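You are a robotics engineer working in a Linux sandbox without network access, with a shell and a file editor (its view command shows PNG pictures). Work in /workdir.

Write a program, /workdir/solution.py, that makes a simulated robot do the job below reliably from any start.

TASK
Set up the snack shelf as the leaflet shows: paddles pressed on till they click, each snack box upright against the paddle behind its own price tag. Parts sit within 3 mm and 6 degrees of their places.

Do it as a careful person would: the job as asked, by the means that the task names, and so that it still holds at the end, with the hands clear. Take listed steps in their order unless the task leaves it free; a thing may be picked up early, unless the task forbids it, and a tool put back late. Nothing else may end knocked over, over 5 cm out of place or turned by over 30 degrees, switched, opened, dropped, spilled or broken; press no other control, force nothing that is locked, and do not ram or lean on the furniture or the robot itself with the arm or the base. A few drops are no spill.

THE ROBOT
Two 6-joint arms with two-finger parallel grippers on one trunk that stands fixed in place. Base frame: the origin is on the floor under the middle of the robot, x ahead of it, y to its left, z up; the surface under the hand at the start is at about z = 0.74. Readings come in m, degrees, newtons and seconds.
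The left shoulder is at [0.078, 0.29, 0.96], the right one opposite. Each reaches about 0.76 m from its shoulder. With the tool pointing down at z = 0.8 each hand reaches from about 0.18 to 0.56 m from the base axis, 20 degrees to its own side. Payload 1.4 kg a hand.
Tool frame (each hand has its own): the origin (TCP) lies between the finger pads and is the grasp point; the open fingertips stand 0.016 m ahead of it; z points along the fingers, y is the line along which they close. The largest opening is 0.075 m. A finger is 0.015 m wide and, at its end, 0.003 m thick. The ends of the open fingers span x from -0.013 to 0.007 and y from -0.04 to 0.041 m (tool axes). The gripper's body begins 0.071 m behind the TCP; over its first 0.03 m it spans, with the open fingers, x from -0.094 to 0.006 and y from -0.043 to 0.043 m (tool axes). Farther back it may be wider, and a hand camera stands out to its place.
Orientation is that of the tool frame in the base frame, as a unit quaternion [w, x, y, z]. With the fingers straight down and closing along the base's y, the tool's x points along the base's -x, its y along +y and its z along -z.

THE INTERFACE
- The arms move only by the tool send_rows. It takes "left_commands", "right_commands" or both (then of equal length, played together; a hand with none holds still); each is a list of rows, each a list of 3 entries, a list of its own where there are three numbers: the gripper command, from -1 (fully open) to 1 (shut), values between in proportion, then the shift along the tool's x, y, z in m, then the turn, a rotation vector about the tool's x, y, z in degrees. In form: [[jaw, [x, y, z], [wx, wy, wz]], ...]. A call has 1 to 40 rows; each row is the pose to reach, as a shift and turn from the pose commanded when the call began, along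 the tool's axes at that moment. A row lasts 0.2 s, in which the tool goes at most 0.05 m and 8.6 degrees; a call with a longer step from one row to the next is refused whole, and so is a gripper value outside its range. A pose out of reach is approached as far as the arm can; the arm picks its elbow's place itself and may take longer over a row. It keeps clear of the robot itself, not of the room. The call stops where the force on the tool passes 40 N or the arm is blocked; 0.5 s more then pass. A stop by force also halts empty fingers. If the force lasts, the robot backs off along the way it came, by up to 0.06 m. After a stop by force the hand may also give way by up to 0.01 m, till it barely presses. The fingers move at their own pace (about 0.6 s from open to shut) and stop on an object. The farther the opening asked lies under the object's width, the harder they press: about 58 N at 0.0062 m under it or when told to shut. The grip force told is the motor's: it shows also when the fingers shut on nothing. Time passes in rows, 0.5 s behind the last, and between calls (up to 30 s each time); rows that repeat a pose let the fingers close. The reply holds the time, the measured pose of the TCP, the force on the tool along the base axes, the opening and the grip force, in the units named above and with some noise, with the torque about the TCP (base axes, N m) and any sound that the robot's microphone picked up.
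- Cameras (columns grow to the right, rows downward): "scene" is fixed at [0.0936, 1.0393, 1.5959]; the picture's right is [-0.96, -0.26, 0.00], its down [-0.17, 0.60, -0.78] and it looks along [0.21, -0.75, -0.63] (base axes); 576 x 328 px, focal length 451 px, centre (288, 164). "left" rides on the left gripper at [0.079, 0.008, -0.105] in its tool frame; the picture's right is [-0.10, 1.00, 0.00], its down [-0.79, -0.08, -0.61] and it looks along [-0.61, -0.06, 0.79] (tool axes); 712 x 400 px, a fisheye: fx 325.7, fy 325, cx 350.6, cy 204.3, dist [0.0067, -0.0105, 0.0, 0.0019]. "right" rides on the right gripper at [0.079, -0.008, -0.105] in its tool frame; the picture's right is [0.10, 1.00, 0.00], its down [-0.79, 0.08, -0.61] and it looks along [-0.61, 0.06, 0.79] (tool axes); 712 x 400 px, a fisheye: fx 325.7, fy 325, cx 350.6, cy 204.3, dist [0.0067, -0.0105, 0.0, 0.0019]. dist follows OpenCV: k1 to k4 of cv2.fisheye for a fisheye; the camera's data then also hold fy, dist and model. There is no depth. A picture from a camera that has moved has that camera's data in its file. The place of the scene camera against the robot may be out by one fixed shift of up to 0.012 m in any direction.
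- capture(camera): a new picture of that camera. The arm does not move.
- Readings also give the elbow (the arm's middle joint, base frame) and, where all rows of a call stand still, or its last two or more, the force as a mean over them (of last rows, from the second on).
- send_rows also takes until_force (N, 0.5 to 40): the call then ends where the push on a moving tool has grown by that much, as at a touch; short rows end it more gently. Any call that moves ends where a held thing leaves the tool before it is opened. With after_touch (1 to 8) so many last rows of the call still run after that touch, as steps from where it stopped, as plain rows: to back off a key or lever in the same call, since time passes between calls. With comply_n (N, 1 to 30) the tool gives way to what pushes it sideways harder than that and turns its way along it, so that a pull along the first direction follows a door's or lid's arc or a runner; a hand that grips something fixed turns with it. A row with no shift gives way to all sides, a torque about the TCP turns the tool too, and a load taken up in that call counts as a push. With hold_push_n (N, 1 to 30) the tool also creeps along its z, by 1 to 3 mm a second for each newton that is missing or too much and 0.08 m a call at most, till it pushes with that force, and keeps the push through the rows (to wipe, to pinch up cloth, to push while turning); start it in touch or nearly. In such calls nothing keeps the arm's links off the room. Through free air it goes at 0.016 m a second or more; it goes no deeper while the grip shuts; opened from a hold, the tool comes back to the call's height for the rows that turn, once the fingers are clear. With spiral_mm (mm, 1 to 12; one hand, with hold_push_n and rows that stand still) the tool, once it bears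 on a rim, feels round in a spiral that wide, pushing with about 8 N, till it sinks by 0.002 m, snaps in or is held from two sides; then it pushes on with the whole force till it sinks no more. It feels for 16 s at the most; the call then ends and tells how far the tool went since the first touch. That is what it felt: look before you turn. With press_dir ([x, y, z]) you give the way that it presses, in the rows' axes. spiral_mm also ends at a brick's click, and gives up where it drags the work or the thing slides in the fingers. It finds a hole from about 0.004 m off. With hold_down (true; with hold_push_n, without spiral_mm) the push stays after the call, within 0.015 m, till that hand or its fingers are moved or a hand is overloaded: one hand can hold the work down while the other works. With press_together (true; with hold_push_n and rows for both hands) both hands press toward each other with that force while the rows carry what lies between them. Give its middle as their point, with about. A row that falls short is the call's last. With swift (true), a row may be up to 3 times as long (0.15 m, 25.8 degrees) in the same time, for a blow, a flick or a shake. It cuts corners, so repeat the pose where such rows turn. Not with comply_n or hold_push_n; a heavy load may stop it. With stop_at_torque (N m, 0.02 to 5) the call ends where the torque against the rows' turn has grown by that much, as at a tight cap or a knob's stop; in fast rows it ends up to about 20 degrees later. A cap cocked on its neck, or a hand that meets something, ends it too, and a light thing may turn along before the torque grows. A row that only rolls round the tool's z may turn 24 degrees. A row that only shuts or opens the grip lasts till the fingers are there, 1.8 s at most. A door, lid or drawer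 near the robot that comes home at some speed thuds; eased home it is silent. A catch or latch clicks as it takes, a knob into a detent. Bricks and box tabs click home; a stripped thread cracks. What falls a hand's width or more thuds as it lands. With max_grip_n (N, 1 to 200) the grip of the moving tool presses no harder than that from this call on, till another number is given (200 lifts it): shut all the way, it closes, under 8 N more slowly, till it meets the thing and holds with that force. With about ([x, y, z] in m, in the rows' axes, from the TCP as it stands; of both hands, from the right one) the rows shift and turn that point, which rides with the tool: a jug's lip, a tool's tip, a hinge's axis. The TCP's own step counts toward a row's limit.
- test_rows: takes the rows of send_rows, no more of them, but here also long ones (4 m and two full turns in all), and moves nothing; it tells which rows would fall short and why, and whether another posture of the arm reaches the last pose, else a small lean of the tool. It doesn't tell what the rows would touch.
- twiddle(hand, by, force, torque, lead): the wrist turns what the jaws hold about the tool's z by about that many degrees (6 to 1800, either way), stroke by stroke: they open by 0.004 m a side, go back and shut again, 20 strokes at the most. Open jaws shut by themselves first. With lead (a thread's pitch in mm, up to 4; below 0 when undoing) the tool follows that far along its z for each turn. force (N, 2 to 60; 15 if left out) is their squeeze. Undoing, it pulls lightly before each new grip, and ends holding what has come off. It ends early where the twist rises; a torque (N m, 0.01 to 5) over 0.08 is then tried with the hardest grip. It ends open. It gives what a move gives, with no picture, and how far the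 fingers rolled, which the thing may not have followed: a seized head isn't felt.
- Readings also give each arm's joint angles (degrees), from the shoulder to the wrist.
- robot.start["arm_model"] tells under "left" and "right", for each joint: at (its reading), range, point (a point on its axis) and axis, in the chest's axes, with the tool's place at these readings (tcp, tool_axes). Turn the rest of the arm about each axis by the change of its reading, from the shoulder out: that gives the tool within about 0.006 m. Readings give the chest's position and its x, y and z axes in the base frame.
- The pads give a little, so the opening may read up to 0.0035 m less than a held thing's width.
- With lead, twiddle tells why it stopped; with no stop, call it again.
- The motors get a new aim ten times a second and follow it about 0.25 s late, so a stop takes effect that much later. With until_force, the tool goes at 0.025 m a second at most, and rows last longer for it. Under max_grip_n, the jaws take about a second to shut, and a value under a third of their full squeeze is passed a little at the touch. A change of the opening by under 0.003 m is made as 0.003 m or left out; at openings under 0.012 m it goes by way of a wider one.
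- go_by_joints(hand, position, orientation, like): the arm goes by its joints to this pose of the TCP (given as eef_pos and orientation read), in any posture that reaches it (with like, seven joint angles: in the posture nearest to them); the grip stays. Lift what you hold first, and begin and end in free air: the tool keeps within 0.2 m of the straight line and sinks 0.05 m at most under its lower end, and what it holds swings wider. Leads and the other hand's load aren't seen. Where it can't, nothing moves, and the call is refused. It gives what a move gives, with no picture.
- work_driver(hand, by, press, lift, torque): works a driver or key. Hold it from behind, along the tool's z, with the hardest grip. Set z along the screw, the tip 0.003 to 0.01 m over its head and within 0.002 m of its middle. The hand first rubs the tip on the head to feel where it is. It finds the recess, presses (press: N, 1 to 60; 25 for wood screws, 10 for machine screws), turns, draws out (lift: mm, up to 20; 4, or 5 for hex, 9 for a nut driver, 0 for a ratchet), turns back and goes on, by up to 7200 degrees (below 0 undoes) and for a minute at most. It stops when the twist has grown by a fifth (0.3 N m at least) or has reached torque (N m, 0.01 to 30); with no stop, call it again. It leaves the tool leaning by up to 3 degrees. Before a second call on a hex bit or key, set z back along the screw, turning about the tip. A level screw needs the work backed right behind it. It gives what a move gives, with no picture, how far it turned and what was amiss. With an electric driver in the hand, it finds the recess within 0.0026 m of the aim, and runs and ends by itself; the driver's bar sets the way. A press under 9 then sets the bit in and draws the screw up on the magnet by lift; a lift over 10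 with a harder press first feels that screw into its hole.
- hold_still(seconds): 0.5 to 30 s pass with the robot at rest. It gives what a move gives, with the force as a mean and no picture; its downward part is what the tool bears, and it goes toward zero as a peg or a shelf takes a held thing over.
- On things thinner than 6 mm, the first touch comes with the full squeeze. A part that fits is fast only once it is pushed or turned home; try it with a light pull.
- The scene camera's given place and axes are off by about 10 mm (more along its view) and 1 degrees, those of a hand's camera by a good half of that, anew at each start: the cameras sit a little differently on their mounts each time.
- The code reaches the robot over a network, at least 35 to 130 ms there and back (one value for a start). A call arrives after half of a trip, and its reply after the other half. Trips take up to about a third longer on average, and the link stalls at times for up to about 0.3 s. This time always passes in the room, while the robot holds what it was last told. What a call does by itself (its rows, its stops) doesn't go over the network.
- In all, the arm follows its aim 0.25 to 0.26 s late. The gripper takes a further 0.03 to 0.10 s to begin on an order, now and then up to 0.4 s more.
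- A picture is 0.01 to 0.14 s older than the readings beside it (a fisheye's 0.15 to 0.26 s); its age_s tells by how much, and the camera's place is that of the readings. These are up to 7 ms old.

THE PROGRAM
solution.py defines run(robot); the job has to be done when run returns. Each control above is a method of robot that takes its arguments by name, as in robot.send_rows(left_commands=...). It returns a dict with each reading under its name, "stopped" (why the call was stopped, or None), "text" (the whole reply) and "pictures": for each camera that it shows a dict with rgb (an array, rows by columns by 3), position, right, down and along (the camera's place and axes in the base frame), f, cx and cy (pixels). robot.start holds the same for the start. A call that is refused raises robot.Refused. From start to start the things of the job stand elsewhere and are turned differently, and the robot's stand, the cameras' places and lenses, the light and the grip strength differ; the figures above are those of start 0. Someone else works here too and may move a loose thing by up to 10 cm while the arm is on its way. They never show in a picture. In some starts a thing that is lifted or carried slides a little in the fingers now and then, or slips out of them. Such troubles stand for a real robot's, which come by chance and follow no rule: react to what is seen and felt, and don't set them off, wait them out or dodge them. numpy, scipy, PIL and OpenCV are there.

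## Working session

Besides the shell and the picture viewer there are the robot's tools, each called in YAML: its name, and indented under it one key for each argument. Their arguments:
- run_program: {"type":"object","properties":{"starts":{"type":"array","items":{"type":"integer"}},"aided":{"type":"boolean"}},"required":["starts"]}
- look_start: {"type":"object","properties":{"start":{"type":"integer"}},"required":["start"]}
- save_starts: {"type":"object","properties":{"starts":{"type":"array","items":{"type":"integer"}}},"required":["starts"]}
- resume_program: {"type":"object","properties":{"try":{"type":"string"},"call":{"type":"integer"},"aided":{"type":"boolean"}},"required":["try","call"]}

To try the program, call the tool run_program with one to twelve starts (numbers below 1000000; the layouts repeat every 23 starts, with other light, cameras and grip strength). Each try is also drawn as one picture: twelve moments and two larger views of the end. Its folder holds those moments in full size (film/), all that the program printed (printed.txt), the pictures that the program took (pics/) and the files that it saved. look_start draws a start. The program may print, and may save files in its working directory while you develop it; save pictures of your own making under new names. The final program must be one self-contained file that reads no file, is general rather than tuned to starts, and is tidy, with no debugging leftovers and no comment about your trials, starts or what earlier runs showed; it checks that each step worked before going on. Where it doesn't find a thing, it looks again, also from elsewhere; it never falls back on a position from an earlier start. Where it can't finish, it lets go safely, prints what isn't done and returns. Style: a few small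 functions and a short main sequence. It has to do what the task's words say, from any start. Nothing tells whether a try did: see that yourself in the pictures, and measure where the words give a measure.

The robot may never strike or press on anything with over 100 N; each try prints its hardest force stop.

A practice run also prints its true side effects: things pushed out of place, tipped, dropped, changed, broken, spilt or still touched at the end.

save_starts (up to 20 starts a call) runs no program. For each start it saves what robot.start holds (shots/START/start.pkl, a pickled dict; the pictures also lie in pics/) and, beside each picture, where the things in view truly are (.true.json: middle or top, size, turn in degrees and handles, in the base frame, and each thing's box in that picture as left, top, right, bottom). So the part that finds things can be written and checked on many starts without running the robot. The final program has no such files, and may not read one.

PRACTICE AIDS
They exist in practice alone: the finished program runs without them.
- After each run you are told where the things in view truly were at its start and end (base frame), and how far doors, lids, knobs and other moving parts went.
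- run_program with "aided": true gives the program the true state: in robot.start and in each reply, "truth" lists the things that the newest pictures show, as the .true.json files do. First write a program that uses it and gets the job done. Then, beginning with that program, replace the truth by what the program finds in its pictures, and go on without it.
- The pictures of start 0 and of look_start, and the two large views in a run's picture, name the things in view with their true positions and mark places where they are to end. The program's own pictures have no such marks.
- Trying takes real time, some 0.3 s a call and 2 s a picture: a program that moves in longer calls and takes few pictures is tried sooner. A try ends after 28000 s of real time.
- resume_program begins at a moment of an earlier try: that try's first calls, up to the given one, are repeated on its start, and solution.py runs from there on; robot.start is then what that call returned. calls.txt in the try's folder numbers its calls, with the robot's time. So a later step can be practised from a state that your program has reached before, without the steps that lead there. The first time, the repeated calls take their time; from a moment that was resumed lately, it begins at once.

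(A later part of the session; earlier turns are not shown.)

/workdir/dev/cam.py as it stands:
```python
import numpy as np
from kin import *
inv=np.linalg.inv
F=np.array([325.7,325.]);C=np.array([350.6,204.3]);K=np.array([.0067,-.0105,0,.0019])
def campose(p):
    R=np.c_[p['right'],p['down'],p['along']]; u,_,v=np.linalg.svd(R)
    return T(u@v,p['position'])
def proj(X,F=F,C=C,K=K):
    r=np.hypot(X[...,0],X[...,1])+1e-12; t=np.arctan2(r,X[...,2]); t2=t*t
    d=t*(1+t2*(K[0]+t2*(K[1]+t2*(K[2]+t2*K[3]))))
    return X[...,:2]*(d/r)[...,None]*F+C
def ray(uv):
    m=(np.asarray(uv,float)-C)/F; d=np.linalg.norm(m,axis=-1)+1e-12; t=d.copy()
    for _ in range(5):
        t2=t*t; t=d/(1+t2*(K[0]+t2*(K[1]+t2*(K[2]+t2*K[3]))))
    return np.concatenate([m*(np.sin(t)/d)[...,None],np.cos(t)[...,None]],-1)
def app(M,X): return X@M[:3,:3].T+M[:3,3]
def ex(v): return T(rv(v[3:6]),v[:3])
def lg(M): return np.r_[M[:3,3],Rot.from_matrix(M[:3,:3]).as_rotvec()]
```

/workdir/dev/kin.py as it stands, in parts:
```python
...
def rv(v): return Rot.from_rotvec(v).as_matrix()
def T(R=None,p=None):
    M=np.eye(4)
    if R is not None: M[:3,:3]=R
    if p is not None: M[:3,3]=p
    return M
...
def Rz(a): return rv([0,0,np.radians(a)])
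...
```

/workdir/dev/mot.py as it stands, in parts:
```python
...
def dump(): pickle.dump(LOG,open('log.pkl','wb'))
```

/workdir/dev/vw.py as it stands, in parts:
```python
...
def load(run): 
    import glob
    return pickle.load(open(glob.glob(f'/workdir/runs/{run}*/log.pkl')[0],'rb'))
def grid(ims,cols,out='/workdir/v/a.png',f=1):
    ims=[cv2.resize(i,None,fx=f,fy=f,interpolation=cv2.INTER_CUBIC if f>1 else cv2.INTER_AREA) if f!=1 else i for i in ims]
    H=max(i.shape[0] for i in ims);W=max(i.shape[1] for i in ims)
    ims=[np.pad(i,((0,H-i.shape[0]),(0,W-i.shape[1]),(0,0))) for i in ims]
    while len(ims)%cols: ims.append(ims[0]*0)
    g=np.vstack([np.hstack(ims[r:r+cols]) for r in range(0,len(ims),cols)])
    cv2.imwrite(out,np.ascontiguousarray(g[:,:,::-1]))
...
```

View /workdir/v/a.png

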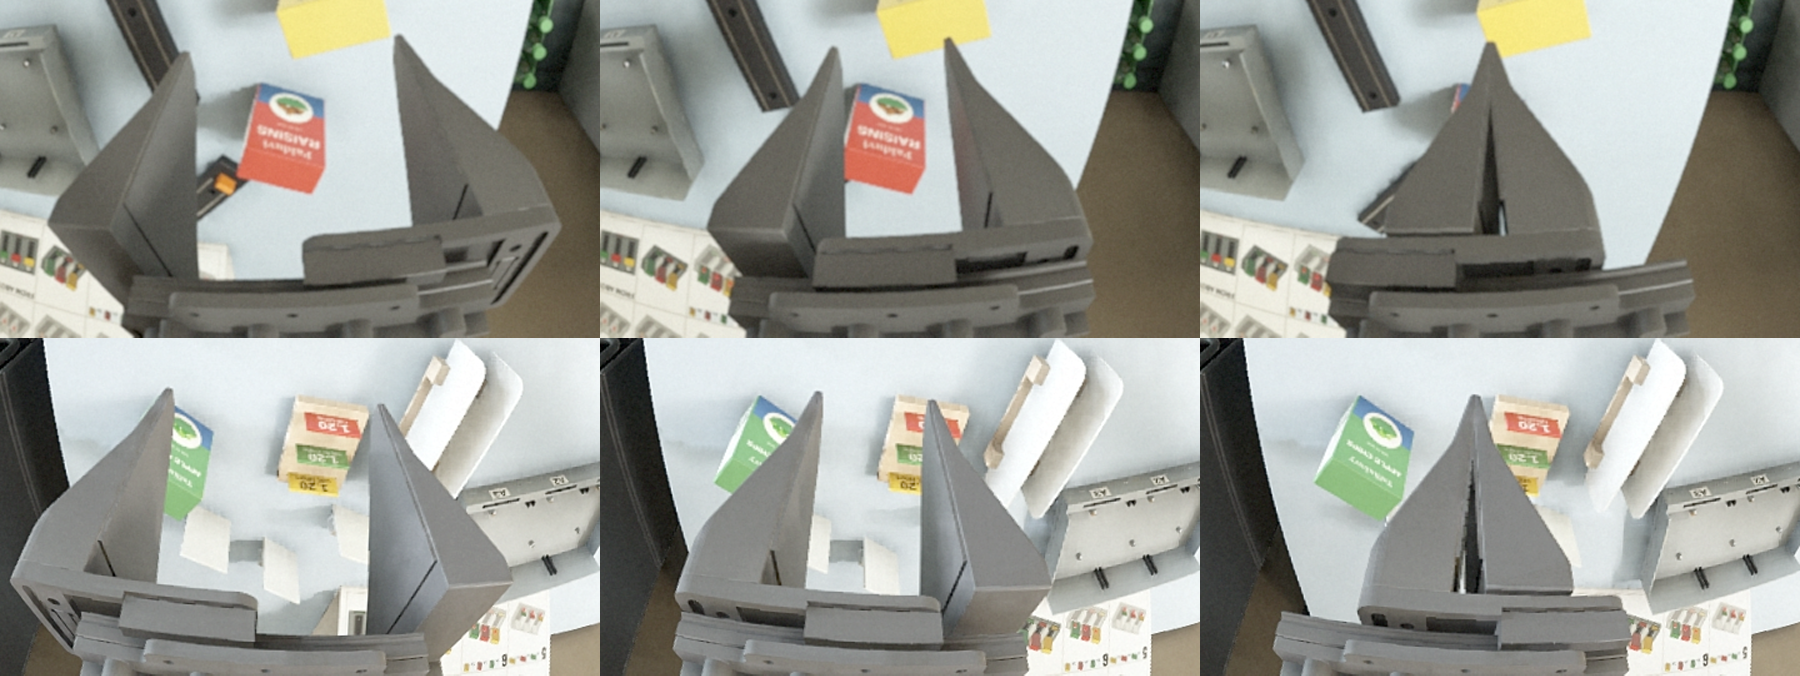

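```bash
cd /workdir/dev; cat > t1.py <<'E'
from cam import *; from vw import *
from scipy.optimize import least_squares
np.set_printoptions(precision=1,suppress=True,linewidth=150)
L=load('006_start0')
Cm=inv(L[0]['tool'])@campose(L[0]['pic'])
gaps=[.0749,.0379,0]
P={'tipA':(-1,[(186,52),(233,47),(288,42)]),'kneeA':(-1,[(48,222),(108,222),(183,225)]),'innerA':(-1,[(117,226),(192,228),(277,232)]),'tipB':(1,[(399,35),(349,38),(292,42)]),'kneeB':(1,[(560,207),(488,212),(398,225)]),'rackB':(1,[(305,238),(220,243),(135,240)]),'outB':(1,[(497,305),(482,290)]),'slotB':(1,[(467,186),(392,192),(302,200)]),'railL':(0,[(130,278)]*3)}
for n,(s,o) in P.items():
    f=lambda x: np.concatenate([proj(app(inv(Cm),x*1e-3+[0,s*g/2,0]))-(np.array(u)/1.25+[120,130]) for g,u in zip(gaps,o)])
    r=least_squares(f,[0,0,-20.]); print(n,r.x,np.abs(r.fun).max().round(1))
# points on inner planes
for s,pts in ((-1,[(193,56),(196,150),(197,275),(186,54),(160,120),(117,226)]),(1,[(394,42),(403,140),(412,228),(402,40),(450,140),(490,210)])):
    for u in pts:
        d=Cm[:3,:3]@ray(np.array(u)/1.25+[120,130]); print(s,u,1e3*(Cm[:3,3]+d*(s*.0375-Cm[1,3])/d[1]))
E
python3 t1.py
```

```text
tipA [ 5.5  0.6 19.2] 1.2
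kneeA [  6.1 -22.2 -55.6] 1.6
innerA [  5.5  -1.3 -56.5] 3.2
tipB [ 6.8  2.6 16.6] 1.2
kneeB [  9.6  23.3 -61.2] 4.6
rackB [  6.  -32.7 -59.9] 1.8
outB [-481.9  217.5  100.6] 7.0
slotB [  6.9   4.5 -50.5] 2.0
railL [-21.5 -47.1 -56.1] 0.0
-1 (193, 56) [ -2.1 -37.5  28.3]
-1 (196, 150) [-27.4 -37.5   1.5]
-1 (197, 275) [-51.6 -37.5 -38.9]
-1 (186, 54) [  3.4 -37.5  21.1]
-1 (160, 120) [  4.4 -37.5 -17. ]
-1 (117, 226) [  7.9 -37.5 -57.4]
1 (394, 42) [ 5.5 37.5 14.2]
1 (403, 140) [-19.4  37.5  -8.7]
1 (412, 228) [-35.8  37.5 -33.6]
1 (402, 40) [12.5 37.5  3.7]
1 (450, 140) [ 15.7  37.5 -44.5]
1 (490, 210) [ 21.1  37.5 -67.5]
```

```bash
cd /workdir/dev; cat > fit.py <<'E'
import cv2, numpy as np, itertools
from cam import *
def loop(pts): return [(pts[i-1],pts[i]) for i in range(len(pts))]
def rectz(x0,x1,y0,y1,z): return loop([(x0,y0,z),(x1,y0,z),(x1,y1,z),(x0,y1,z)])
def recty(x0,x1,y,z0,z1): return loop([(x0,y,z0),(x1,y,z0),(x1,y,z1),(x0,y,z1)])
def boxe(x0,x1,y0,y1,z0,z1): return rectz(x0,x1,y0,y1,z0)+rectz(x0,x1,y0,y1,z1)+[((x,y,z0),(x,y,z1)) for x in (x0,x1) for y in (y0,y1)]
def ring(x,y,z,r,n=10): return loop([(x+r*np.cos(a),y+r*np.sin(a),z) for a in np.arange(n)*2*np.pi/n])
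def sample(E,step=3.):
    E=np.array(E,float); n=np.maximum(1,(np.linalg.norm(E[:,1]-E[:,0],axis=1)/step).astype(int))
    return np.repeat(np.arange(len(E)),n),np.concatenate([(np.arange(k)+.5)/k for k in n])
def points(E,i,t):
    E=np.array(E,float)*1e-3; D=E[i,1]-E[i,0]
    return E[i,0]+D*t[:,None],D/np.linalg.norm(D,axis=1)[:,None]
def hidden(X,eye,boxes,shrink=.0003):
    B=np.array(boxes,float).reshape(-1,3,2)*1e-3; lo,hi=B[:,:,0]+shrink,B[:,:,1]-shrink
    d=1/((eye-X)[:,None]+1e-12); a,b=(lo-X[:,None])*d,(hi-X[:,None])*d
    t0,t1=np.minimum(a,b).max(-1),np.maximum(a,b).min(-1)
    return ((t0<t1)&(t1>0)&(t0<1)).any(1)
def handmask(Cm,gap,grow=13):
    m=np.full((400,712),255,np.uint8); yy,xx=np.mgrid[:400,:712]
    m[np.hypot(xx-C[0],yy-C[1])>345]=0
    for s in (-1,1):
        g=gap*500
        P=np.array([(x,s*(g+y),z) for x,y,z in [(7,0,17),(7,3,17),(-2,0,17),(7,0,-57),(7,25,-57),(7,18,-35),(-58,0,-57),(-58,25,-57)]])
        for Q in (P,np.array(list(itertools.product((-60,8),(-g-25,g+25),(-56,-70))))):
            Q=(Q[:,None,None]+(Q[None,:,None]-Q[:,None,None])*np.linspace(0,1,4)[:,None]).reshape(-1,3)
            cv2.fillConvexPoly(m,cv2.convexHull(proj(app(inv(Cm),Q*1e-3)).astype(np.int32)),0)
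    m[:2]=m[-2:]=0
    return cv2.erode(m,np.ones((grow,grow)))>0
class Pic:
    def __init__(s,l):
        s.l=l; s.rgb=l['pic']['rgb']; s.nom=campose(l['pic']); s.cam=s.nom.copy(); s.mount=inv(l['tool'])@s.nom
        s.free=handmask(s.mount,l['gap']); s.im=cv2.GaussianBlur(s.rgb.astype(np.float32),(0,0),.6); s.g={}
    def grad(s,b):
        if b not in s.g:
            im=np.log(cv2.GaussianBlur(s.im,(0,0),.8)+25)
            gx,gy=cv2.Sobel(im,-1,1,0,scale=1/8),cv2.Sobel(im,-1,0,1,scale=1/8)
            a,c,e=(gx*gx).mean(2),(gy*gy).mean(2),(gx*gy).mean(2); m=np.sqrt(a+c)+1e-6
            k=np.clip(m-.004,0,None); k=k/(k+.02)/m**2*s.free
            s.g[b]=cv2.GaussianBlur(np.dstack([(a-c)*k,2*e*k]),(0,0),b)*max(1,b/1.5)
        return s.g[b]
    def inside(s,uv):
        u=np.round(uv).astype(int); return s.free[u[...,1].clip(0,399),u[...,0].clip(0,711)]
def pn(M,X,D):
    Xc=X@np.swapaxes(M[...,:3,:3],-1,-2)+M[...,None,:3,3]; uv=proj(Xc); t=proj(Xc+D@np.swapaxes(M[...,:3,:3],-1,-2)*1e-4)-uv
    t/=np.linalg.norm(t,axis=-1)[...,None]+1e-12
    return uv,np.stack([-t[...,1],t[...,0]],-1)
def score(p,M,X,D,b):
    uv,n=pn(M,X,D); u=np.round(uv).astype(int); g=p.grad(b)[u[...,1].clip(0,399),u[...,0].clip(0,711)]
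    return (g[...,0]*(n[...,0]**2-n[...,1]**2)+g[...,1]*2*n[...,0]*n[...,1]).mean(-1)
def match(p,uv,n,sig,thr=2.):
    R=int(2.5*sig+2.5); o=np.arange(-2*R,2*R+1)*.5; t=np.c_[n[:,1],-n[:,0]]
    pr=0
    for k in (-1.5,0,1.5):
        q=(uv[:,None]+n[:,None]*o[:,None]+t[:,None]*k).astype(np.float32)
        pr=pr+cv2.remap(p.im,q[...,0],q[...,1],cv2.INTER_CUBIC)/3
    g=np.sqrt(((pr[:,2:]-pr[:,:-2])**2).mean(-1)); o=o[1:-1]
    a,b,c=g[:,:-2],g[:,1:-1],g[:,2:]; o=o[1:-1]
    w=((b>=a)&(b>c))*np.clip(b-thr,0,None); w=w/(w+4)
    k=(w*np.exp(-.5*(o/sig)**2)).argmax(1); i=np.arange(len(k))
    a,b,c=a[i,k],b[i,k],c[i,k]
    return o[k]+.25*(a-c)/np.minimum(a-2*b+c,-1e-6),w[i,k]
def exb(V):
    M=np.tile(np.eye(4),(len(V),1,1)); M[:,:3,:3]=rv(V[:,3:]); M[:,:3,3]=V[:,:3]; return M
def draw(p,uvs,f=2,crop=None,g=1):
    im=cv2.resize((255*(p.rgb/255.)**g).astype(np.uint8),None,fx=f,fy=f,interpolation=cv2.INTER_CUBIC)
    for uv,c in zip(uvs,itertools.cycle([(255,0,0),(0,255,0),(0,0,255),(255,0,255)])):
        for u in uv: cv2.circle(im,tuple(np.round((u+.5)*f*16-8).astype(int).tolist()),12,c,-1,cv2.LINE_AA,4)
    return im if crop is None else im[crop[1]*f:crop[3]*f,crop[0]*f:crop[2]*f]
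E
cat > mdl.py <<'E'
from fit import *
SH=dict(W=137,Y0=-94,Y1=94,H=70,P=89,sw=26,s0=-89.2,s1=-84.5,zr=28,yr=-79.6,zs=36,zf=10,ws=134,wy=91,gi=2.2,go=5,gy=83,gz=49,fy=-73,fz=32,lw=11,l0=8,l1=20)
def shelf(d):
    g=type('D',(),d); W,P=g.W,g.P
    B=[(-W,W,g.Y0,g.Y1,0,g.zf),(-W,W,g.Y0,g.yr,0,g.zr),(-W,W,g.wy,g.Y1,0,g.H)]
    E=rectz(-W,W,g.Y0,g.Y1,0)+rectz(-W,W,g.wy,g.Y1,g.H)+[((-W,g.Y0,g.zr),(W,g.Y0,g.zr)),((-g.ws,g.yr,g.zr),(g.ws,g.yr,g.zr))]
    for s in (-1,1):
        B+=[(*sorted((s*W,s*g.ws)),g.yr,g.wy,0,g.zs)]
        E+=[((s*x,g.yr,g.zs),(s*x,g.wy,g.zs)) for x in (W,g.ws)]
        E+=[((s*W,g.Y0,0),(s*W,g.Y0,g.zr)),((s*W,g.Y0,g.zr),(s*W,g.yr,g.zr)),((s*W,g.Y1,0),(s*W,g.Y1,g.H)),((s*W,g.wy,g.zs),(s*W,g.wy,g.H)),((s*g.ws,g.yr,g.zf),(s*g.ws,g.wy,g.zf))]
        for k in (-1,1):
            x0,x1=sorted((s*P/2+k*g.gi,s*P/2+k*g.go))
            for b in ((x0,x1,g.gy,g.wy,g.zf,g.gz),(x0,x1,g.yr,g.fy,g.zf,g.fz)): B+=[b]; E+=boxe(*b)
    for x in (-P,0,P): E+=rectz(x-g.sw,x+g.sw,g.s0,g.s1,g.zr)+recty(x-g.lw,x+g.lw,g.Y0,g.l0,g.l1)
    return E,B
def truthpose(t,zoff=None):
    return T(Rz(t['yaw']),np.array(t['centre'])*[1,1,0]+[0,0,t['foot_top_z'][0]])
def visible(p,O,X,B):
    eye=(inv(O)@p.cam)[:3,3]; M=inv(p.cam)@O
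    return ~hidden(X,eye,B)&p.inside(proj(app(M,X)))
def acquire(p,O,E,B,sp=.012,sr=.05,rng=np.random.default_rng(0)):
    X,D=points(E,*sample(E,5)); piv=p.l['tool'][:3,3]
    for b,k in ((8,1),(5,.6),(3,.35),(2,.2),(1,.1)):
        v=visible(p,O,X,B); mu=np.zeros(6); Cv=np.diag(np.r_[[sp]*3,[sr]*3]**2*k*k)
        for it in range(4):
            V=rng.multivariate_normal(mu,Cv,300); Cs=T(p=piv)@exb(V)@T(p=-piv)@p.cam
            sc=score(p,inv(Cs)@O,X[v],D[v],b); e=V[np.argsort(-sc)[:30]]; mu=e.mean(0); Cv=np.cov(e.T)*1.3
        p.cam=T(p=piv)@ex(mu)@T(p=-piv)@p.cam
    return sc.max()
def refine(p,O,E,B,sigs=(3,2,1.5,1,1)):
    X,D=points(E,*sample(E,3))
    for sig in sigs:
        v=visible(p,O,X,B); M=inv(p.cam)@O; uv,n=pn(M,X[v],D[v]); r,w=match(p,uv,n,sig)
        J=np.stack([((proj(app(inv(p.cam@ex(e))@O,X[v]))-uv)*n).sum(1)/1e-5 for e in np.eye(6)*1e-5],1); x=np.zeros(6)
        for _ in range(5):
            ww=w/(1+((r-J@x)/(.5*sig))**2)**2; x=np.linalg.solve(J.T@(J*ww[:,None])+np.eye(6)*1e3,J.T@(ww*r))
        p.cam=p.cam@ex(x)
    return ((w>.2)&(abs(r)<1)).mean(),v.sum()
E
cat > t2.py <<'E'
from mdl import *; from vw import *; import sys,time
np.set_printoptions(precision=1,suppress=True,linewidth=150)
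L=load(sys.argv[1]); E,B=shelf(SH)
O=truthpose([t for l in L for t in l['truth'] if 'shelf' in t['name']][0])
out=[];t0=time.time()
for k,l in enumerate(L):
    if l['tag']!='shelf': continue
    p=Pic(l); best=None
    for tr in range(3):
        p.cam=p.nom.copy(); sc=acquire(p,O,E,B); q=refine(p,O,E,B)
        if best is None or q[0]>best[0][0]: best=(q,p.cam.copy())
    q,p.cam=best
    Tt=p.cam@inv(p.mount); To=l['tool']
    print(k,l['h'][0],round(q[0],2),q[1],'dTCP',(Tt-To)[:3,3]*1e3,'rot',np.degrees(lg(Tt@inv(To))[3:]))
    out.append((k,p.cam,q))
pickle.dump((O,out),open(f'/workdir/dev/{sys.argv[1]}.cams','wb')); print(time.time()-t0)
E
python3 t2.py 006_start0
```

```text
6 l 0.71 952 dTCP [ 4.5 10.1  7.1] rot [2.4 5.2 3.2]
7 l 0.78 747 dTCP [ 7.4 14.3 -2.1] rot [2.1 5.9 2.4]
8 l 0.56 939 dTCP [17.9  2.5 28.6] rot [ 6.  12.3  2.8]
9 l 0.83 963 dTCP [0.  8.1 2.1] rot [1.3 4.4 2.7]
10 l 0.79 835 dTCP [1.7 7.4 0.8] rot [0.3 4.6 2.6]
11 l 0.61 855 dTCP [10.8 15.1  1.5] rot [1.3 9.  1.6]
12 l 0.71 753 dTCP [ 4.7 16.2 -5.2] rot [1.  5.9 2. ]
13 l 0.43 911 dTCP [-0.8 -9.6 89.8] rot [14.7  1.8  3.5]
14 l 0.51 514 dTCP [-68.7  23.6  35. ] rot [ 5.6 -5.7  7.2]
15 l 0.83 532 dTCP [11.2 15.8 -0.1] rot [1.9 5.7 2.3]
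16 l 0.84 595 dTCP [ 7.5 10.8  1. ] rot [1.8 5.6 3.1]
17 l 0.81 558 dTCP [ 8.3 16.3 -1.4] rot [1.9 5.5 2.4]
18 l 0.46 578 dTCP [ 9.9 20.6 20.2] rot [-0.1 13.5 -1.2]
19 l 0.5 813 dTCP [ 5.5 15.6 25. ] rot [1.7 7.9 1.2]
20 l 0.49 586 dTCP [ 29.7  29.5 -10.9] rot [-8.5 11.5 -2. ]
21 l 0.8 798 dTCP [ 1.5  9.1 -0. ] rot [1.7 5.2 2.7]
22 l 0.77 817 dTCP [ 6.5 15.5 -2. ] rot [2.2 6.5 2.5]
23 l 0.59 709 dTCP [17.1  2.  12.8] rot [ 5.3 10.9  2.1]
24 l 0.84 627 dTCP [-2.9  9.4 -3.9] rot [-1.5  5.1  2.1]
25 l 0.54 491 dTCP [ -7.7 -16.2  34.4] rot [16.3  1.7  3.2]
26 l 0.63 608 dTCP [15.   1.6 18.4] rot [7.6 8.2 3.5]
27 l 0.67 923 dTCP [0.3 4.5 2.1] rot [1.  4.1 2.7]
28 l 0.8 270 dTCP [-2.9 12.8 -6.5] rot [-2.2  5.1  1.7]
29 l 0.57 612 dTCP [3.3 8.6 5.9] rot [1.9 5.1 2.4]
30 l 0.62 796 dTCP [ 8.5 10.9 -2.7] rot [1.4 7.4 1.9]
31 l 0.75 1043 dTCP [ 4.4  6.4 10.5] rot [-0.6  5.   2.8]
38 r 0.55 584 dTCP [22.  -7.7  1.9] rot [-4.1  9.   0. ]
39 r 0.8 699 dTCP [ 20.5 -10.8 -18.5] rot [-2.5  4.9  0.1]
40 r 0.79 820 dTCP [ 17.6 -13.8 -16. ] rot [-1.6  4.8  0.7]
41 r 0.52 291 dTCP [-51.2  -5.4   1.6] rot [-1.4 -7.1 -3.2]
42 r 0.76 892 dTCP [  1.2   3.4 -16. ] rot [-1.3  4.4  0.8]
43 r 0.62 722 dTCP [ 24.   -8.5 -23.8] rot [-3.6  7.4  0.5]
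44 r 0.43 471 dTCP [11.5 -1.3  1.2] rot [-5.3 10.9 -2.7]
45 r 0.83 510 dTCP [ 14.6  -5.7 -13.7] rot [-1.9  4.6 -0.4]
46 r 0.8 817 dTCP [  9.5   2.7 -15.9] rot [-1.6  4.2  0.4]
47 r 0.5 783 dTCP [ -0.4  -0.3 -11.8] rot [-0.6  3.2  0.2]
48 r 0.79 628 dTCP [  0.4   2.7 -19.6] rot [0.5 3.9 0.7]
49 r 0.77 748 dTCP [  9.4   6.9 -12. ] rot [-0.1  3.2  0.3]
50 r 0.81 505 dTCP [  3.8  -5.8 -26.4] rot [-1.3  4.7  0.5]
51 r 0.74 961 dTCP [ 20.  -13.6 -17.8] rot [-1.8  4.7  0.5]
52 r 0.78 792 dTCP [ 16.2  -9.  -19.7] rot [-2.2  4.3  1. ]
53 r 0.55 729 dTCP [ -3.8 -11.4 -26.6] rot [ 1.9 -5.7  2.7]
54 r 0.78 398 dTCP [ -6.5   1.1 -17.9] rot [1.9 3.3 0.2]
55 r 0.75 799 dTCP [ 14.1 -10.7 -18.7] rot [-0.9  3.7  0.2]
56 r 0.77 746 dTCP [ -2.8   0.1 -19.6] rot [-0.5  3.5  0.6]
57 r 0.84 577 dTCP [ 17.5  -7.  -17.8] rot [-1.9  4.9  0.1]
58 r 0.53 841 dTCP [ -3.   -8.4 -13.9] rot [1.2 2.3 0.6]
59 r 0.79 517 dTCP [ 21.4 -13.3 -15.5] rot [-2.7  3.7  0.2]
60 r 0.38 733 dTCP [ 7.9  0.7 -7.8] rot [0.5 6.1 0.2]
61 r 0.75 1012 dTCP [-10.9   7.    5.4] rot [-1.  -3.4  0.3]
62 r 0.5 523 dTCP [27.7 -5.2  5. ] rot [-5.4 13.3  0.1]
63 r 0.4 848 dTCP [-19.2 -12.1  -1.9] rot [ 0.3 -4.7  0.2]
60.310906410217285
```

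```bash
cd /workdir/dev; cat > dims.py <<'E'
from mdl import *; from vw import *
import cam as camm
def fitdims(model,d,items,fixed=(),sigs=(2,1.5,1,1,1),move='cam',intr=False,verbose=True):
    """items: list of [pic,O]; refines dims and either cam or O (6dof) per item"""
    keys=[k for k in d if k not in fixed]
    for sig in sigs:
        E,B=model(d); it=sample(E,2.); X,D=points(E,*it)
        dX=np.stack([(points(model({**d,k:d[k]+.01})[0],*it)[0]-X)/.01 for k in keys])
        rows=[]
        for item in items:
            p,O=item; v=visible(p,O,X,B); M=inv(p.cam)@O; uv,n=pn(M,X[v],D[v]); r,w=match(p,uv,n,sig)
            J=np.stack([((proj(app(M@ex(e),X[v]))-uv)*n).sum(1)/1e-5 for e in np.eye(6)*1e-5],1)
            Jd=((proj(app(M,X[v]+dX[:,v]*.01))-uv)*n).sum(-1).T/.01
            if intr:
                m=(uv-C); rr=(m*m).sum(1)/325**2; mn=(m*n).sum(1)
                Jd=np.c_[Jd,mn*.01,n,mn*rr*.01]
            rows.append([J,Jd,r,w,r.copy()])
        nk=rows[0][1].shape[1]
        for _ in range(4):
            H=np.eye(nk)*.5; b=np.zeros(nk); st=[]
            for J,Jd,r,w,e in rows:
                ww=w/(1+(e/(.6*sig))**2)**2; A=inv(J.T@(J*ww[:,None])+np.eye(6)*1e3); Bm=J.T@(Jd*ww[:,None]); g=J.T@(ww*r)
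                H+=Jd.T@(Jd*ww[:,None])-Bm.T@A@Bm; b+=Jd.T@(ww*r)-Bm.T@A@g; st.append((A,Bm,g))
            xd=np.linalg.solve(H,b); xs=[A@(g-Bm@xd) for A,Bm,g in st]
            for row,x in zip(rows,xs): row[4]=row[2]-row[0]@x-row[1]@xd
        if intr: print('intr f%,cx,cy,k1%',xd[-4:]); continue
        for k,x in zip(keys,xd): d[k]=round(float(d[k]+x),2)
        for item,x in zip(items,xs):
            if move=='cam': item[0].cam=item[1]@inv(ex(x))@inv(item[1])@item[0].cam
            else: item[1]=item[1]@ex(x)
    e=np.concatenate([r[4] for r in rows]); w=np.concatenate([r[3] for r in rows])
    if verbose: print(d,'\nmad',np.median(abs(e[w>.3])).round(3),'sd',dict(zip(keys,(np.sqrt(np.diag(inv(H)))*.5).round(2).tolist())))
    return d
def show(model,d,p,O,f=2,crop=None,g=1):
    E,B=model(d); X,D=points(E,*sample(E,2)); v=visible(p,O,X,B); uv,n=pn(inv(p.cam)@O,X[v],D[v]); r,w=match(p,uv,n,1); ok=(w>.2)&(abs(r)<.8)
    if crop=='auto':
        c=uv.mean(0).astype(int); h=int(np.ptp(uv,axis=0).max()/2+12); crop=(max(c[0]-h,0),max(c[1]-h,0),c[0]+h,c[1]+h); f=max(2,int(230/h))
    return draw(p,[uv[~ok],uv[ok]],f,crop,g)
E
cat > t3.py <<'E'
from dims import *
np.set_printoptions(precision=2,suppress=True,linewidth=150)
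L=load('006_start0'); O,out=pickle.load(open('006_start0.cams','rb'))
items=[]
for k,c,q in out:
    if q[0]>.755: p=Pic(L[k]); p.cam=c; items.append([p,O])
d=fitdims(shelf,dict(SH),items,fixed=('W','Y0','H'),sigs=(2,2,1.5,1.5,1,1,1))
fitdims(shelf,d,items,fixed=('W','Y0','H'),sigs=(1,),intr=True,verbose=False)
grid([show(shelf,d,*items[i],crop=(100,0,612,330)) for i in (1,4,7,12)],2,f=.85)
E
python3 t3.py
```

```text
{'W': 137, 'Y0': -94, 'Y1': 93.54, 'H': 70, 'P': 90.33, 'sw': 25.69, 's0': -89.5, 's1': -84.58, 'zr': 27.63, 'yr': -79.9, 'zs': 37.78, 'zf': 10.95, 'ws': 134.2, 'wy': 89.41, 'gi': 2.38, 'go': 5.19, 'gy': 82.49, 'gz': 48.9, 'fy': -72.37, 'fz': 31.1, 'lw': 12.21, 'l0': 8.97, 'l1': 19.65} 
mad 0.207 sd {'Y1': 0.08, 'P': 0.03, 'sw': 0.03, 's0': 0.02, 's1': 0.02, 'zr': 0.05, 'yr': 0.02, 'zs': 0.05, 'zf': 0.06, 'ws': 0.02, 'wy': 0.07, 'gi': 0.02, 'go': 0.02, 'gy': 0.06, 'gz': 0.12, 'fy': 0.03, 'fz': 0.09, 'lw': 0.03, 'l0': 0.07, 'l1': 0.1}
intr f%,cx,cy,k1% [-0.25 -0.49  0.92  0.31]
```

View /workdir/v/a.png

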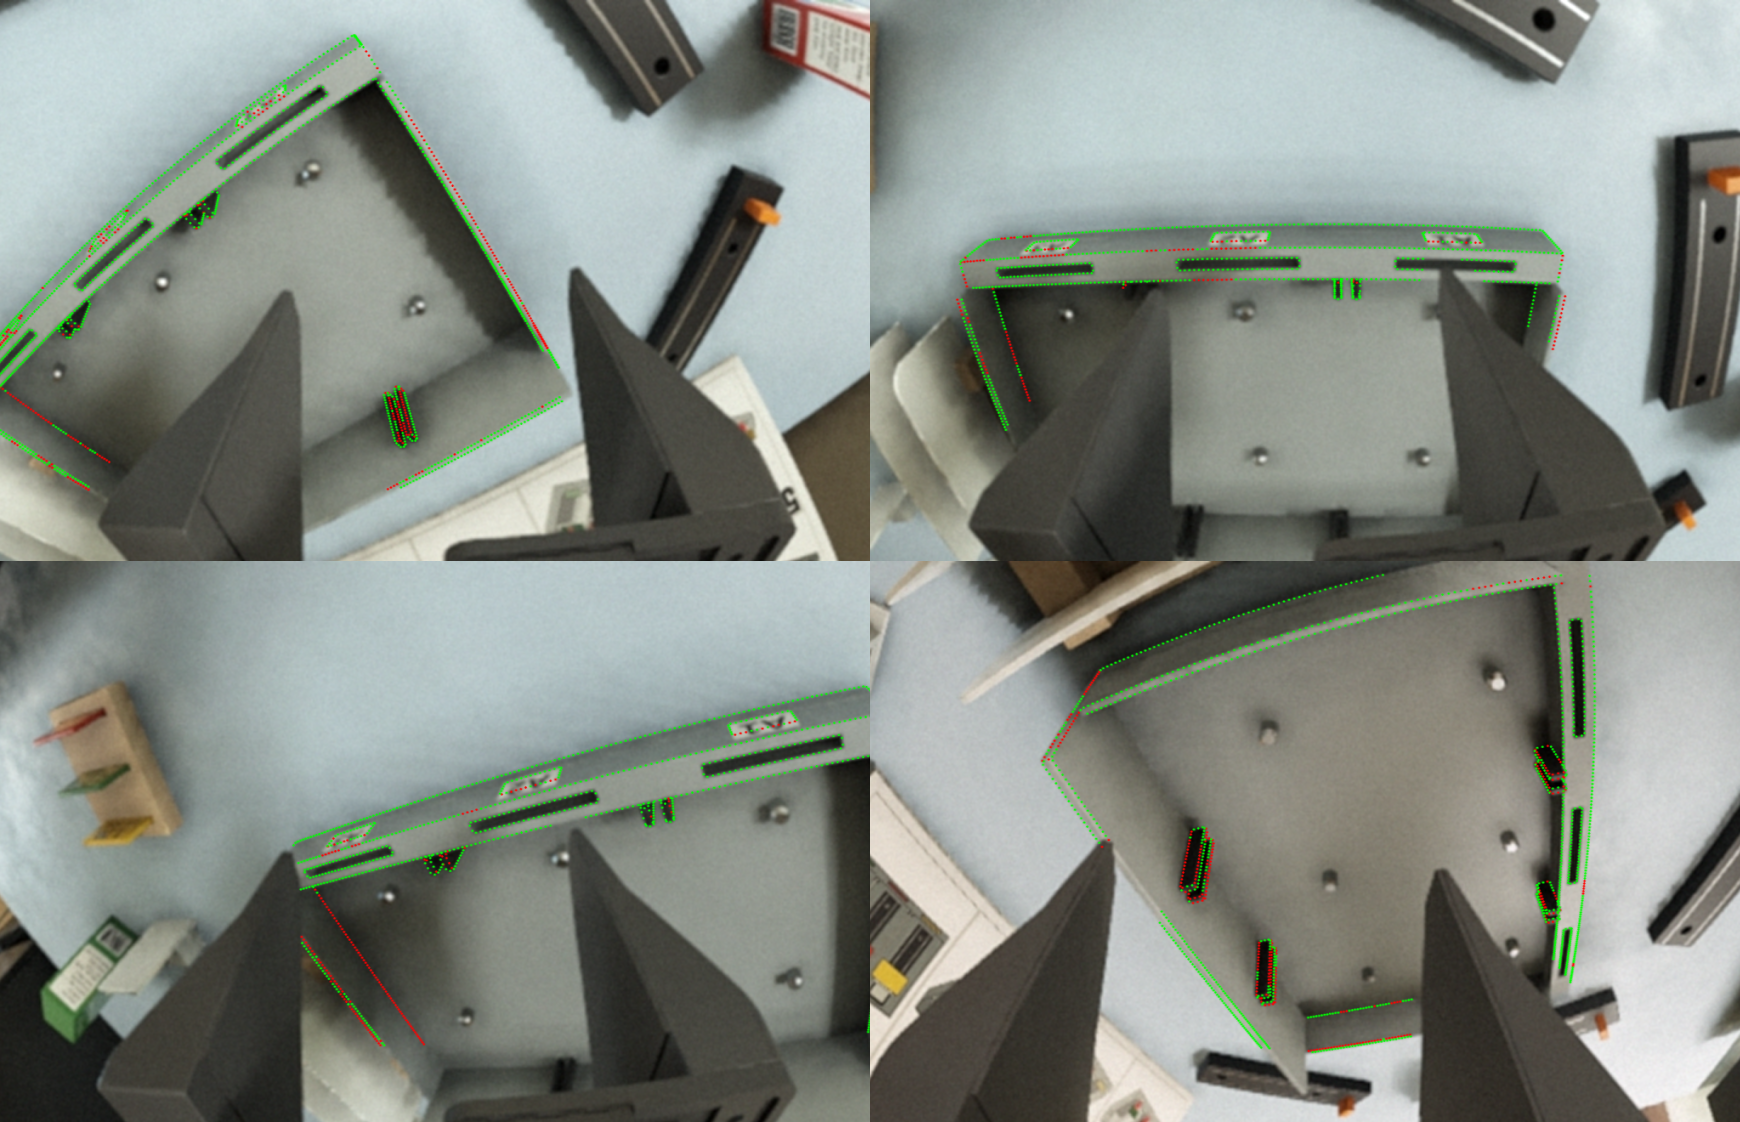

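```bash
cd /workdir/dev; sed -i 's/^SH=.*/SH=dict(W=137,Y0=-94,Y1=94,H=70,P=90,sw=25.7,s0=-89.5,s1=-84.5,zr=28,yr=-80,zs=34,zf=10,ws=133,wy=90,gi=2.3,go=5.2,gy=82.5,gz=49,fy=-72.4,fz=31,lw=12.2,l0=9,l1=19.7)/' mdl.py
cat > kerr.py <<'E'
from dims import *
from scipy.optimize import least_squares
def frames(h,q):
    s=SIDE[h]; Ms=[T(Rz(-s*q[0]),[.06,.3*s,.96])]
    for M in (T(Ry(q[1]),[.02,0,0]),T(Ry(q[2]-90),[0,0,.264]),T(Ry(q[3]-90),[.245,0,.06]),T(Rx(s*(q[4]-90)),[0,0,-.074]),T(Rz(s*q[5]))): Ms.append(Ms[-1]@M)
    return Ms
def grav(h,q):
    s=SIDE[h]; Ms=frames(h,q); ax=[[0,0,-s],[0,1,0],[0,1,0],[0,1,0],[s,0,0],[0,0,s]]
    mass=[(1,1.47,[0,0,.13]),(2,.98,[.12,0,.05]),(3,.47,[0,0,-.05]),(4,.4,[0,0,0]),(5,.75,[0,0,-.07])]
    return np.array([sum(np.dot(Ms[j][:3,:3]@ax[j],np.cross(app(Ms[i],np.array(c))-Ms[j][:3,3],[0,0,-9.81*m])) for i,m,c in mass if i>=j) for j in range(6)])
E
cat > t4.py <<'E'
from kerr import *
np.set_printoptions(precision=2,suppress=True,linewidth=170)
run=sys.argv[1]
L=load(run); O,out=pickle.load(open(run+'.cams','rb'))
allit=[]
for h in SIDE:
    ps=[]
    for k,c,q in out:
        if L[k]['h']==h: p=Pic(L[k]); p.cam=c; p.ok=q[0]>np.percentile([o[2][0] for o in out],50); p.k=k; p.q=ik(h,p.l['tool'])[0]; p.tau=grav(h,p.q); ps.append(p)
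    def pred(x,p): return fk(h,p.q+x[:6]+x[6:12]*p.tau)@p.mount@ex(x[12:18]*1e-3)
    def res(x): return np.concatenate([lg(inv(pred(x,p))@p.cam)*[1e3,1e3,1e3,200,200,200] for p in ps if p.ok]+[x[:6]/3,x[6:12]/2,x[12:15]/4,x[15:]/8])
    E,B=shelf(SH)
    for rnd in range(2):
        s=least_squares(res,np.zeros(18),loss='soft_l1')
        for p in ps:
            c0=p.cam; q0=refine(p,O,E,B,(1.5,1,1)); c0=p.cam
            p.cam=pred(s.x,p); acquire(p,O,E,B,.003,.012); q=refine(p,O,E,B)
            if q0[0]>q[0]: p.cam=c0; q=q0
            p.sc=q; p.ok=q[0]>.7
    print(h,s.x[:6],s.x[6:12],s.x[12:],sum(p.ok for p in ps))
    allit+=[[p,O] for p in ps if p.ok]
d=fitdims(shelf,dict(SH),allit,fixed=('W','Y0','H'),sigs=(1.5,1,1,1))
fitdims(shelf,d,allit,fixed=('W','Y0','H'),sigs=(1,),intr=True,verbose=False)
pickle.dump((O,[(p.k,p.cam,p.sc) for p,_ in allit]),open(run+'.cams2','wb'))
E
python3 t4.py 006_start0; python3 t2.py 006_start16 >/dev/null; python3 t4.py 006_start16
```

```text
left [-2.36  5.97 -8.03  5.78 -2.3   0.44] [-0.   -0.23  0.7   0.37  0.84  0.  ] [-1.68  4.55 -0.59 -6.67 10.88  8.18] 16
right [-1.94  4.59 -3.99  6.99 -1.31 -2.23] [-0.   -0.13 -0.4   1.41  2.34  0.  ] [ 7.43 -5.44 26.12 -1.78  0.48 -2.51] 24
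{'W': 137, 'Y0': -94, 'Y1': 94.66, 'H': 70, 'P': 90.27, 'sw': 25.64, 's0': -89.51, 's1': -84.6, 'zr': 27.51, 'yr': -79.9, 'zs': 37.28, 'zf': 10.87, 'ws': 133.92, 'wy': 90.34, 'gi': 2.3, 'go': 5.24, 'gy': 83.12, 'gz': 49.44, 'fy': -72.18, 'fz': 30.61, 'lw': 12.18, 'l0': 8.94, 'l1': 19.44} 
mad 0.226 sd {'Y1': 0.06, 'P': 0.02, 'sw': 0.03, 's0': 0.01, 's1': 0.01, 'zr': 0.04, 'yr': 0.01, 'zs': 0.04, 'zf': 0.05, 'ws': 0.02, 'wy': 0.05, 'gi': 0.02, 'go': 0.02, 'gy': 0.04, 'gz': 0.1, 'fy': 0.02, 'fz': 0.07, 'lw': 0.03, 'l0': 0.06, 'l1': 0.09}
intr f%,cx,cy,k1% [-0.1  -0.61  1.07  0.12]
left [-0.13 -2.54  1.84  0.26 -0.5  -1.97] [ 0.    0.18 -0.44  1.97  8.52 -0.  ] [-6.7  -5.87  5.13 13.29  7.66 14.81] 16
right [-1.15  7.95  0.08  6.48 -0.94 -3.98] [ 0.   -0.2  -1.42  3.16 -0.97  0.  ] [  2.96  -1.32  -7.05 -16.17  -0.27  -2.63] 23
{'W': 137, 'Y0': -94, 'Y1': 93.88, 'H': 70, 'P': 90.26, 'sw': 25.72, 's0': -89.58, 's1': -84.42, 'zr': 27.27, 'yr': -79.83, 'zs': 36.99, 'zf': 10.46, 'ws': 134.15, 'wy': 89.89, 'gi': 2.19, 'go': 5.43, 'gy': 83.25, 'gz': 48.24, 'fy': -72.18, 'fz': 30.48, 'lw': 12.17, 'l0': 9.18, 'l1': 19.02} 
mad 0.247 sd {'Y1': 0.06, 'P': 0.02, 'sw': 0.04, 's0': 0.01, 's1': 0.01, 'zr': 0.05, 'yr': 0.01, 'zs': 0.05, 'zf': 0.06, 'ws': 0.02, 'wy': 0.05, 'gi': 0.02, 'go': 0.02, 'gy': 0.05, 'gz': 0.1, 'fy': 0.03, 'fz': 0.08, 'lw': 0.03, 'l0': 0.06, 'l1': 0.08}
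intr f%,cx,cy,k1% [0.13 0.18 0.57 0.08]
```

```bash
cd /workdir/dev; cat > t5.py <<'E'
from kerr import *
L=load('006_start0'); O,out=pickle.load(open('006_start0.cams2','rb'))
# ortho-rectified mean images of planes
def rect(p,o,ax,ay,w,h,res):
    a,b=np.meshgrid(np.arange(w)*res,np.arange(h)*res); X=(np.array(o)+a[...,None]*np.array(ax)+b[...,None]*np.array(ay))*1e-3
    uv=proj(app(inv(p.cam)@O,X)).astype(np.float32); return cv2.remap(p.rgb,uv[...,0],uv[...,1],cv2.INTER_CUBIC),p.inside(uv).mean()
ims=[]
for k,c,q in out:
    p=Pic(L[k]); p.cam=c
    for s in (-1,1):
        X=np.array([[s*135,-80,30]])*1e-3; uv=proj(app(inv(c)@O,X))[0].astype(int); dist=np.linalg.norm(app(inv(c)@O,X))
        if 40<uv[1]<360 and p.inside(uv[None].astype(float))[0] and dist<.2:
            im=show(shelf,SH,p,O,4,(uv[0]-40,uv[1]-40,uv[0]+40,uv[1]+40)); ims.append(im)
print(len(ims)); grid(ims[:8],4)
E
python3 t5.py
```

```text
2
```

View /workdir/v/a.png

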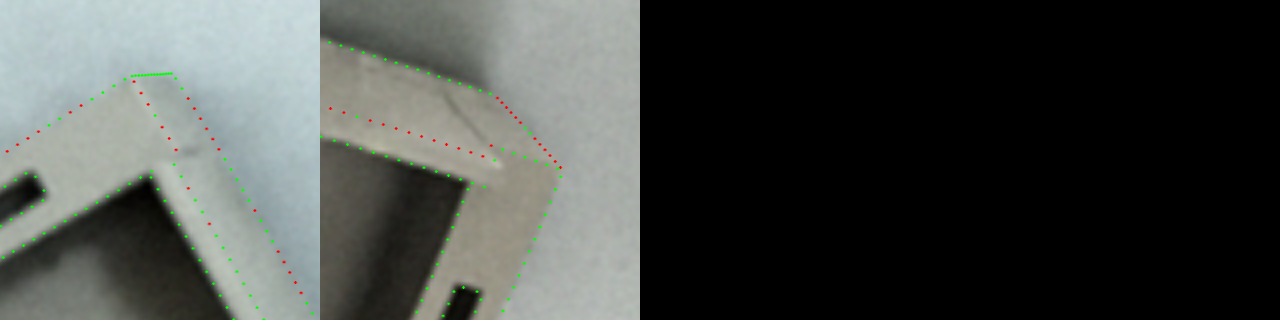

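```bash
cd /workdir/dev; sed -i 's/^SH=.*/SH=dict(W=136.7,Y0=-93.8,Y1=93.8,H=69.8,P=90,sw=25.6,s0=-89.3,s1=-84.3,zr=27.5,yr=-79.7,zs=36.5,zf=10.3,ws=133.6,wy=90,gi=2.25,go=5.3,gy=83,gz=48.5,fy=-72,fz=30.5,lw=12.1,l0=9,l1=19.3)/' mdl.py
cat > t6.py <<'E'
from kerr import *
np.set_printoptions(precision=2,suppress=True,linewidth=170)
D={}
for run in ('006_start0','006_start16'):
    L=load(run); O,out=pickle.load(open(run+'.cams2','rb'))
    for k,c,q in out:
        p=Pic(L[k]); p.cam=c; p.k=k; D.setdefault((run,L[k]['h']),[]).append([p,O])
items=sum(D.values(),[])
d=fitdims(shelf,dict(SH),items,fixed=('P','Y0','zr'),sigs=(1,1,1))
E,B=shelf(d); X,Dd=points(E,*sample(E,3)); R={}
for key,its in D.items():
    R[key]=[]
    for p,O in its:
        v=visible(p,O,X,B); M=inv(p.cam)@O; uv,n=pn(M,X[v],Dd[v]); r,w=match(p,uv,n,1)
        J=np.stack([((proj(app(inv(p.cam@ex(e))@O,X[v]))-uv)*n).sum(1)/1e-5 for e in np.eye(6)*1e-5],1)
        ww=w/(1+(r/.6)**2)**2; H=J.T@(J*ww[:,None])/1.2**2
        R[key].append(dict(k=p.k,cam=p.cam,H=H,mount=p.mount,tool=p.l['tool'],cmd=p.l['cmd'],O=O))
pickle.dump(R,open('kin.pkl','wb'))
E
python3 t6.py
cat > t7.py <<'E'
from kerr import *
np.set_printoptions(precision=2,suppress=True,linewidth=170)
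R=pickle.load(open('kin.pkl','rb'))
for (run,h),ps in R.items():
    for p in ps:
        p['q']=ik(h,p['tool'])[0]; p['tau']=grav(h,p['q']); p['e']=ik(h,p['cmd'])[0]-p['q']
        Cv=inv(p['H'])+np.diag([.5e-3]*3+[.002]*3)**2; p['Lw']=np.linalg.cholesky(inv(Cv)).T
    print(run,h,len(ps),'median sd',np.median([np.sqrt(np.diag(inv(p['H'])))*[1e3,1e3,1e3,57,57,57] for p in ps],0))
    for name,use in (('off',[1,0,0,0]),('+grav',[1,1,0,0]),('+dir',[1,0,1,0]),('+grav+dir',[1,1,1,0]),('+grav+sgn',[1,1,0,1]),('all',[1,1,1,1])):
        def pred(x,p): return fk(h,p['q']+x[:6]+use[1]*x[6:12]*p['tau']+use[2]*x[18:24]*p['e']+use[3]*x[24:30]*np.tanh(p['tau']/.05))@p['mount']@ex(x[12:18]*1e-3)
        def res(x): return np.concatenate([p['Lw']@lg(inv(p['cam'])@pred(x,p)) for p in ps]+[x[:6]/4,x[6:12]/2,x[12:15]/4,x[15:18]/8,x[18:]/1])
        s=least_squares(res,np.zeros(30),loss='soft_l1')
        e=np.array([lg(inv(p['cam'])@pred(s.x,p))*[1e3,1e3,1e3,57,57,57] for p in ps])
        print('  ',name,round(s.cost),np.median(abs(e),0)*1.5, *( [s.x[:6],s.x[6:12],s.x[12:18],s.x[18:24],s.x[24:]] if name=='all' else []))
E
python3 t7.py
```

```text
{'W': 136.65, 'Y0': -93.8, 'Y1': 93.91, 'H': 68.13, 'P': 90, 'sw': 25.6, 's0': -89.35, 's1': -84.35, 'zr': 27.5, 'yr': -79.72, 'zs': 37.17, 'zf': 10.6, 'ws': 133.76, 'wy': 89.83, 'gi': 2.23, 'go': 5.3, 'gy': 82.73, 'gz': 46.94, 'fy': -72.09, 'fz': 30.59, 'lw': 12.15, 'l0': 9.1, 'l1': 19.5} 
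mad 0.23 sd {'W': 0.02, 'Y1': 0.05, 'H': 0.05, 'sw': 0.02, 's0': 0.01, 's1': 0.01, 'yr': 0.01, 'zs': 0.03, 'zf': 0.04, 'ws': 0.02, 'wy': 0.04, 'gi': 0.01, 'go': 0.01, 'gy': 0.04, 'gz': 0.07, 'fy': 0.02, 'fz': 0.05, 'lw': 0.02, 'l0': 0.04, 'l1': 0.06}
006_start0 left 16 median sd [0.92 1.23 0.5  0.26 0.19 0.11]
   off 140 [3.92 3.38 2.15 0.16 0.42 0.28]
   +grav 107 [2.66 3.17 1.56 0.42 0.32 0.21]
   +dir 109 [2.75 2.95 1.92 0.43 0.26 0.17]
   +grav+dir 88 [2.22 2.88 0.9  0.51 0.2  0.2 ]
   +grav+sgn 105 [2.46 3.35 1.62 0.42 0.32 0.18]
   all 85 [2.06 2.94 0.92 0.52 0.2  0.18] [-1.94  5.7  -6.64  5.23 -2.    0.53] [ 0.   -0.23  0.5   0.96 -1.95 -0.  ] [ 2.55  3.7  -1.92 -5.61  2.32  0.11] [-0.48 -0.09 -0.05 -0.22 -0.16 -0.13] [ 0.    0.21 -0.22 -0.01  0.4   0.  ]
006_start0 right 24 median sd [0.91 0.88 0.33 0.2  0.18 0.1 ]
   off 260 [4.15 2.8  1.37 0.22 0.34 0.29]
   +grav 205 [2.99 3.16 1.36 0.36 0.46 0.15]
   +dir 191 [3.33 2.92 0.99 0.26 0.32 0.16]
   +grav+dir 168 [2.98 2.72 1.06 0.28 0.49 0.26]
   +grav+sgn 204 [3.19 3.13 1.35 0.36 0.49 0.16]
   all 165 [3.26 2.9  0.84 0.36 0.35 0.21] [-1.67  4.56 -2.62  5.85 -1.13 -1.97] [ 0.   -0.12 -0.53  1.34 -1.12 -0.  ] [ 5.4  -3.56 21.17 -2.67 -0.38 -2.67] [-0.48 -0.08  0.02 -0.04 -0.15 -0.06] [ 0.    0.19 -0.14  0.19 -0.08  0.  ]
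006_start16 left 16 median sd [1.03 1.06 0.35 0.22 0.19 0.1 ]
   off 173 [2.32 4.35 2.53 0.96 0.51 0.3 ]
   +grav 164 [1.77 4.41 2.38 0.7  0.39 0.39]
   +dir 152 [1.89 4.1  2.63 0.69 0.59 0.12]
   +grav+dir 145 [1.65 3.47 2.35 0.67 0.34 0.23]
   +grav+sgn 162 [1.85 4.3  2.35 0.74 0.37 0.38]
   all 143 [1.6  3.47 2.15 0.67 0.37 0.23] [ 0.39 -0.37  3.61 -0.76  0.66 -1.81] [ 0.    0.02 -0.66  0.83  2.36 -0.  ] [-4.33 -2.43  0.94 11.34  2.1   4.25] [-0.47 -0.14 -0.15 -0.12  0.09 -0.11] [ 0.   -0.02  0.17  0.23  0.15  0.  ]
006_start16 right 23 median sd [0.95 0.95 0.45 0.17 0.19 0.11]
   off 274 [3.52 3.7  2.57 0.33 0.63 0.29]
   +grav 248 [3.33 3.64 1.59 0.3  0.64 0.39]
   +dir 229 [4.23 2.61 2.15 0.33 0.52 0.33]
   +grav+dir 210 [3.8  2.85 1.91 0.28 0.55 0.33]
   +grav+sgn 247 [3.15 3.67 1.6  0.31 0.63 0.4 ]
   all 207 [3.48 2.62 2.06 0.24 0.6  0.31] [-0.66  5.25  2.54  5.9  -0.11 -3.51] [-0.   -0.07 -1.64  2.38 -2.24 -0.  ] [  4.97  -1.18  -6.98 -10.84   2.47  -0.53] [-0.69 -0.1  -0.21 -0.24 -0.11 -0.09] [ 0.    0.2   0.14 -0.47 -0.03  0.  ]
```

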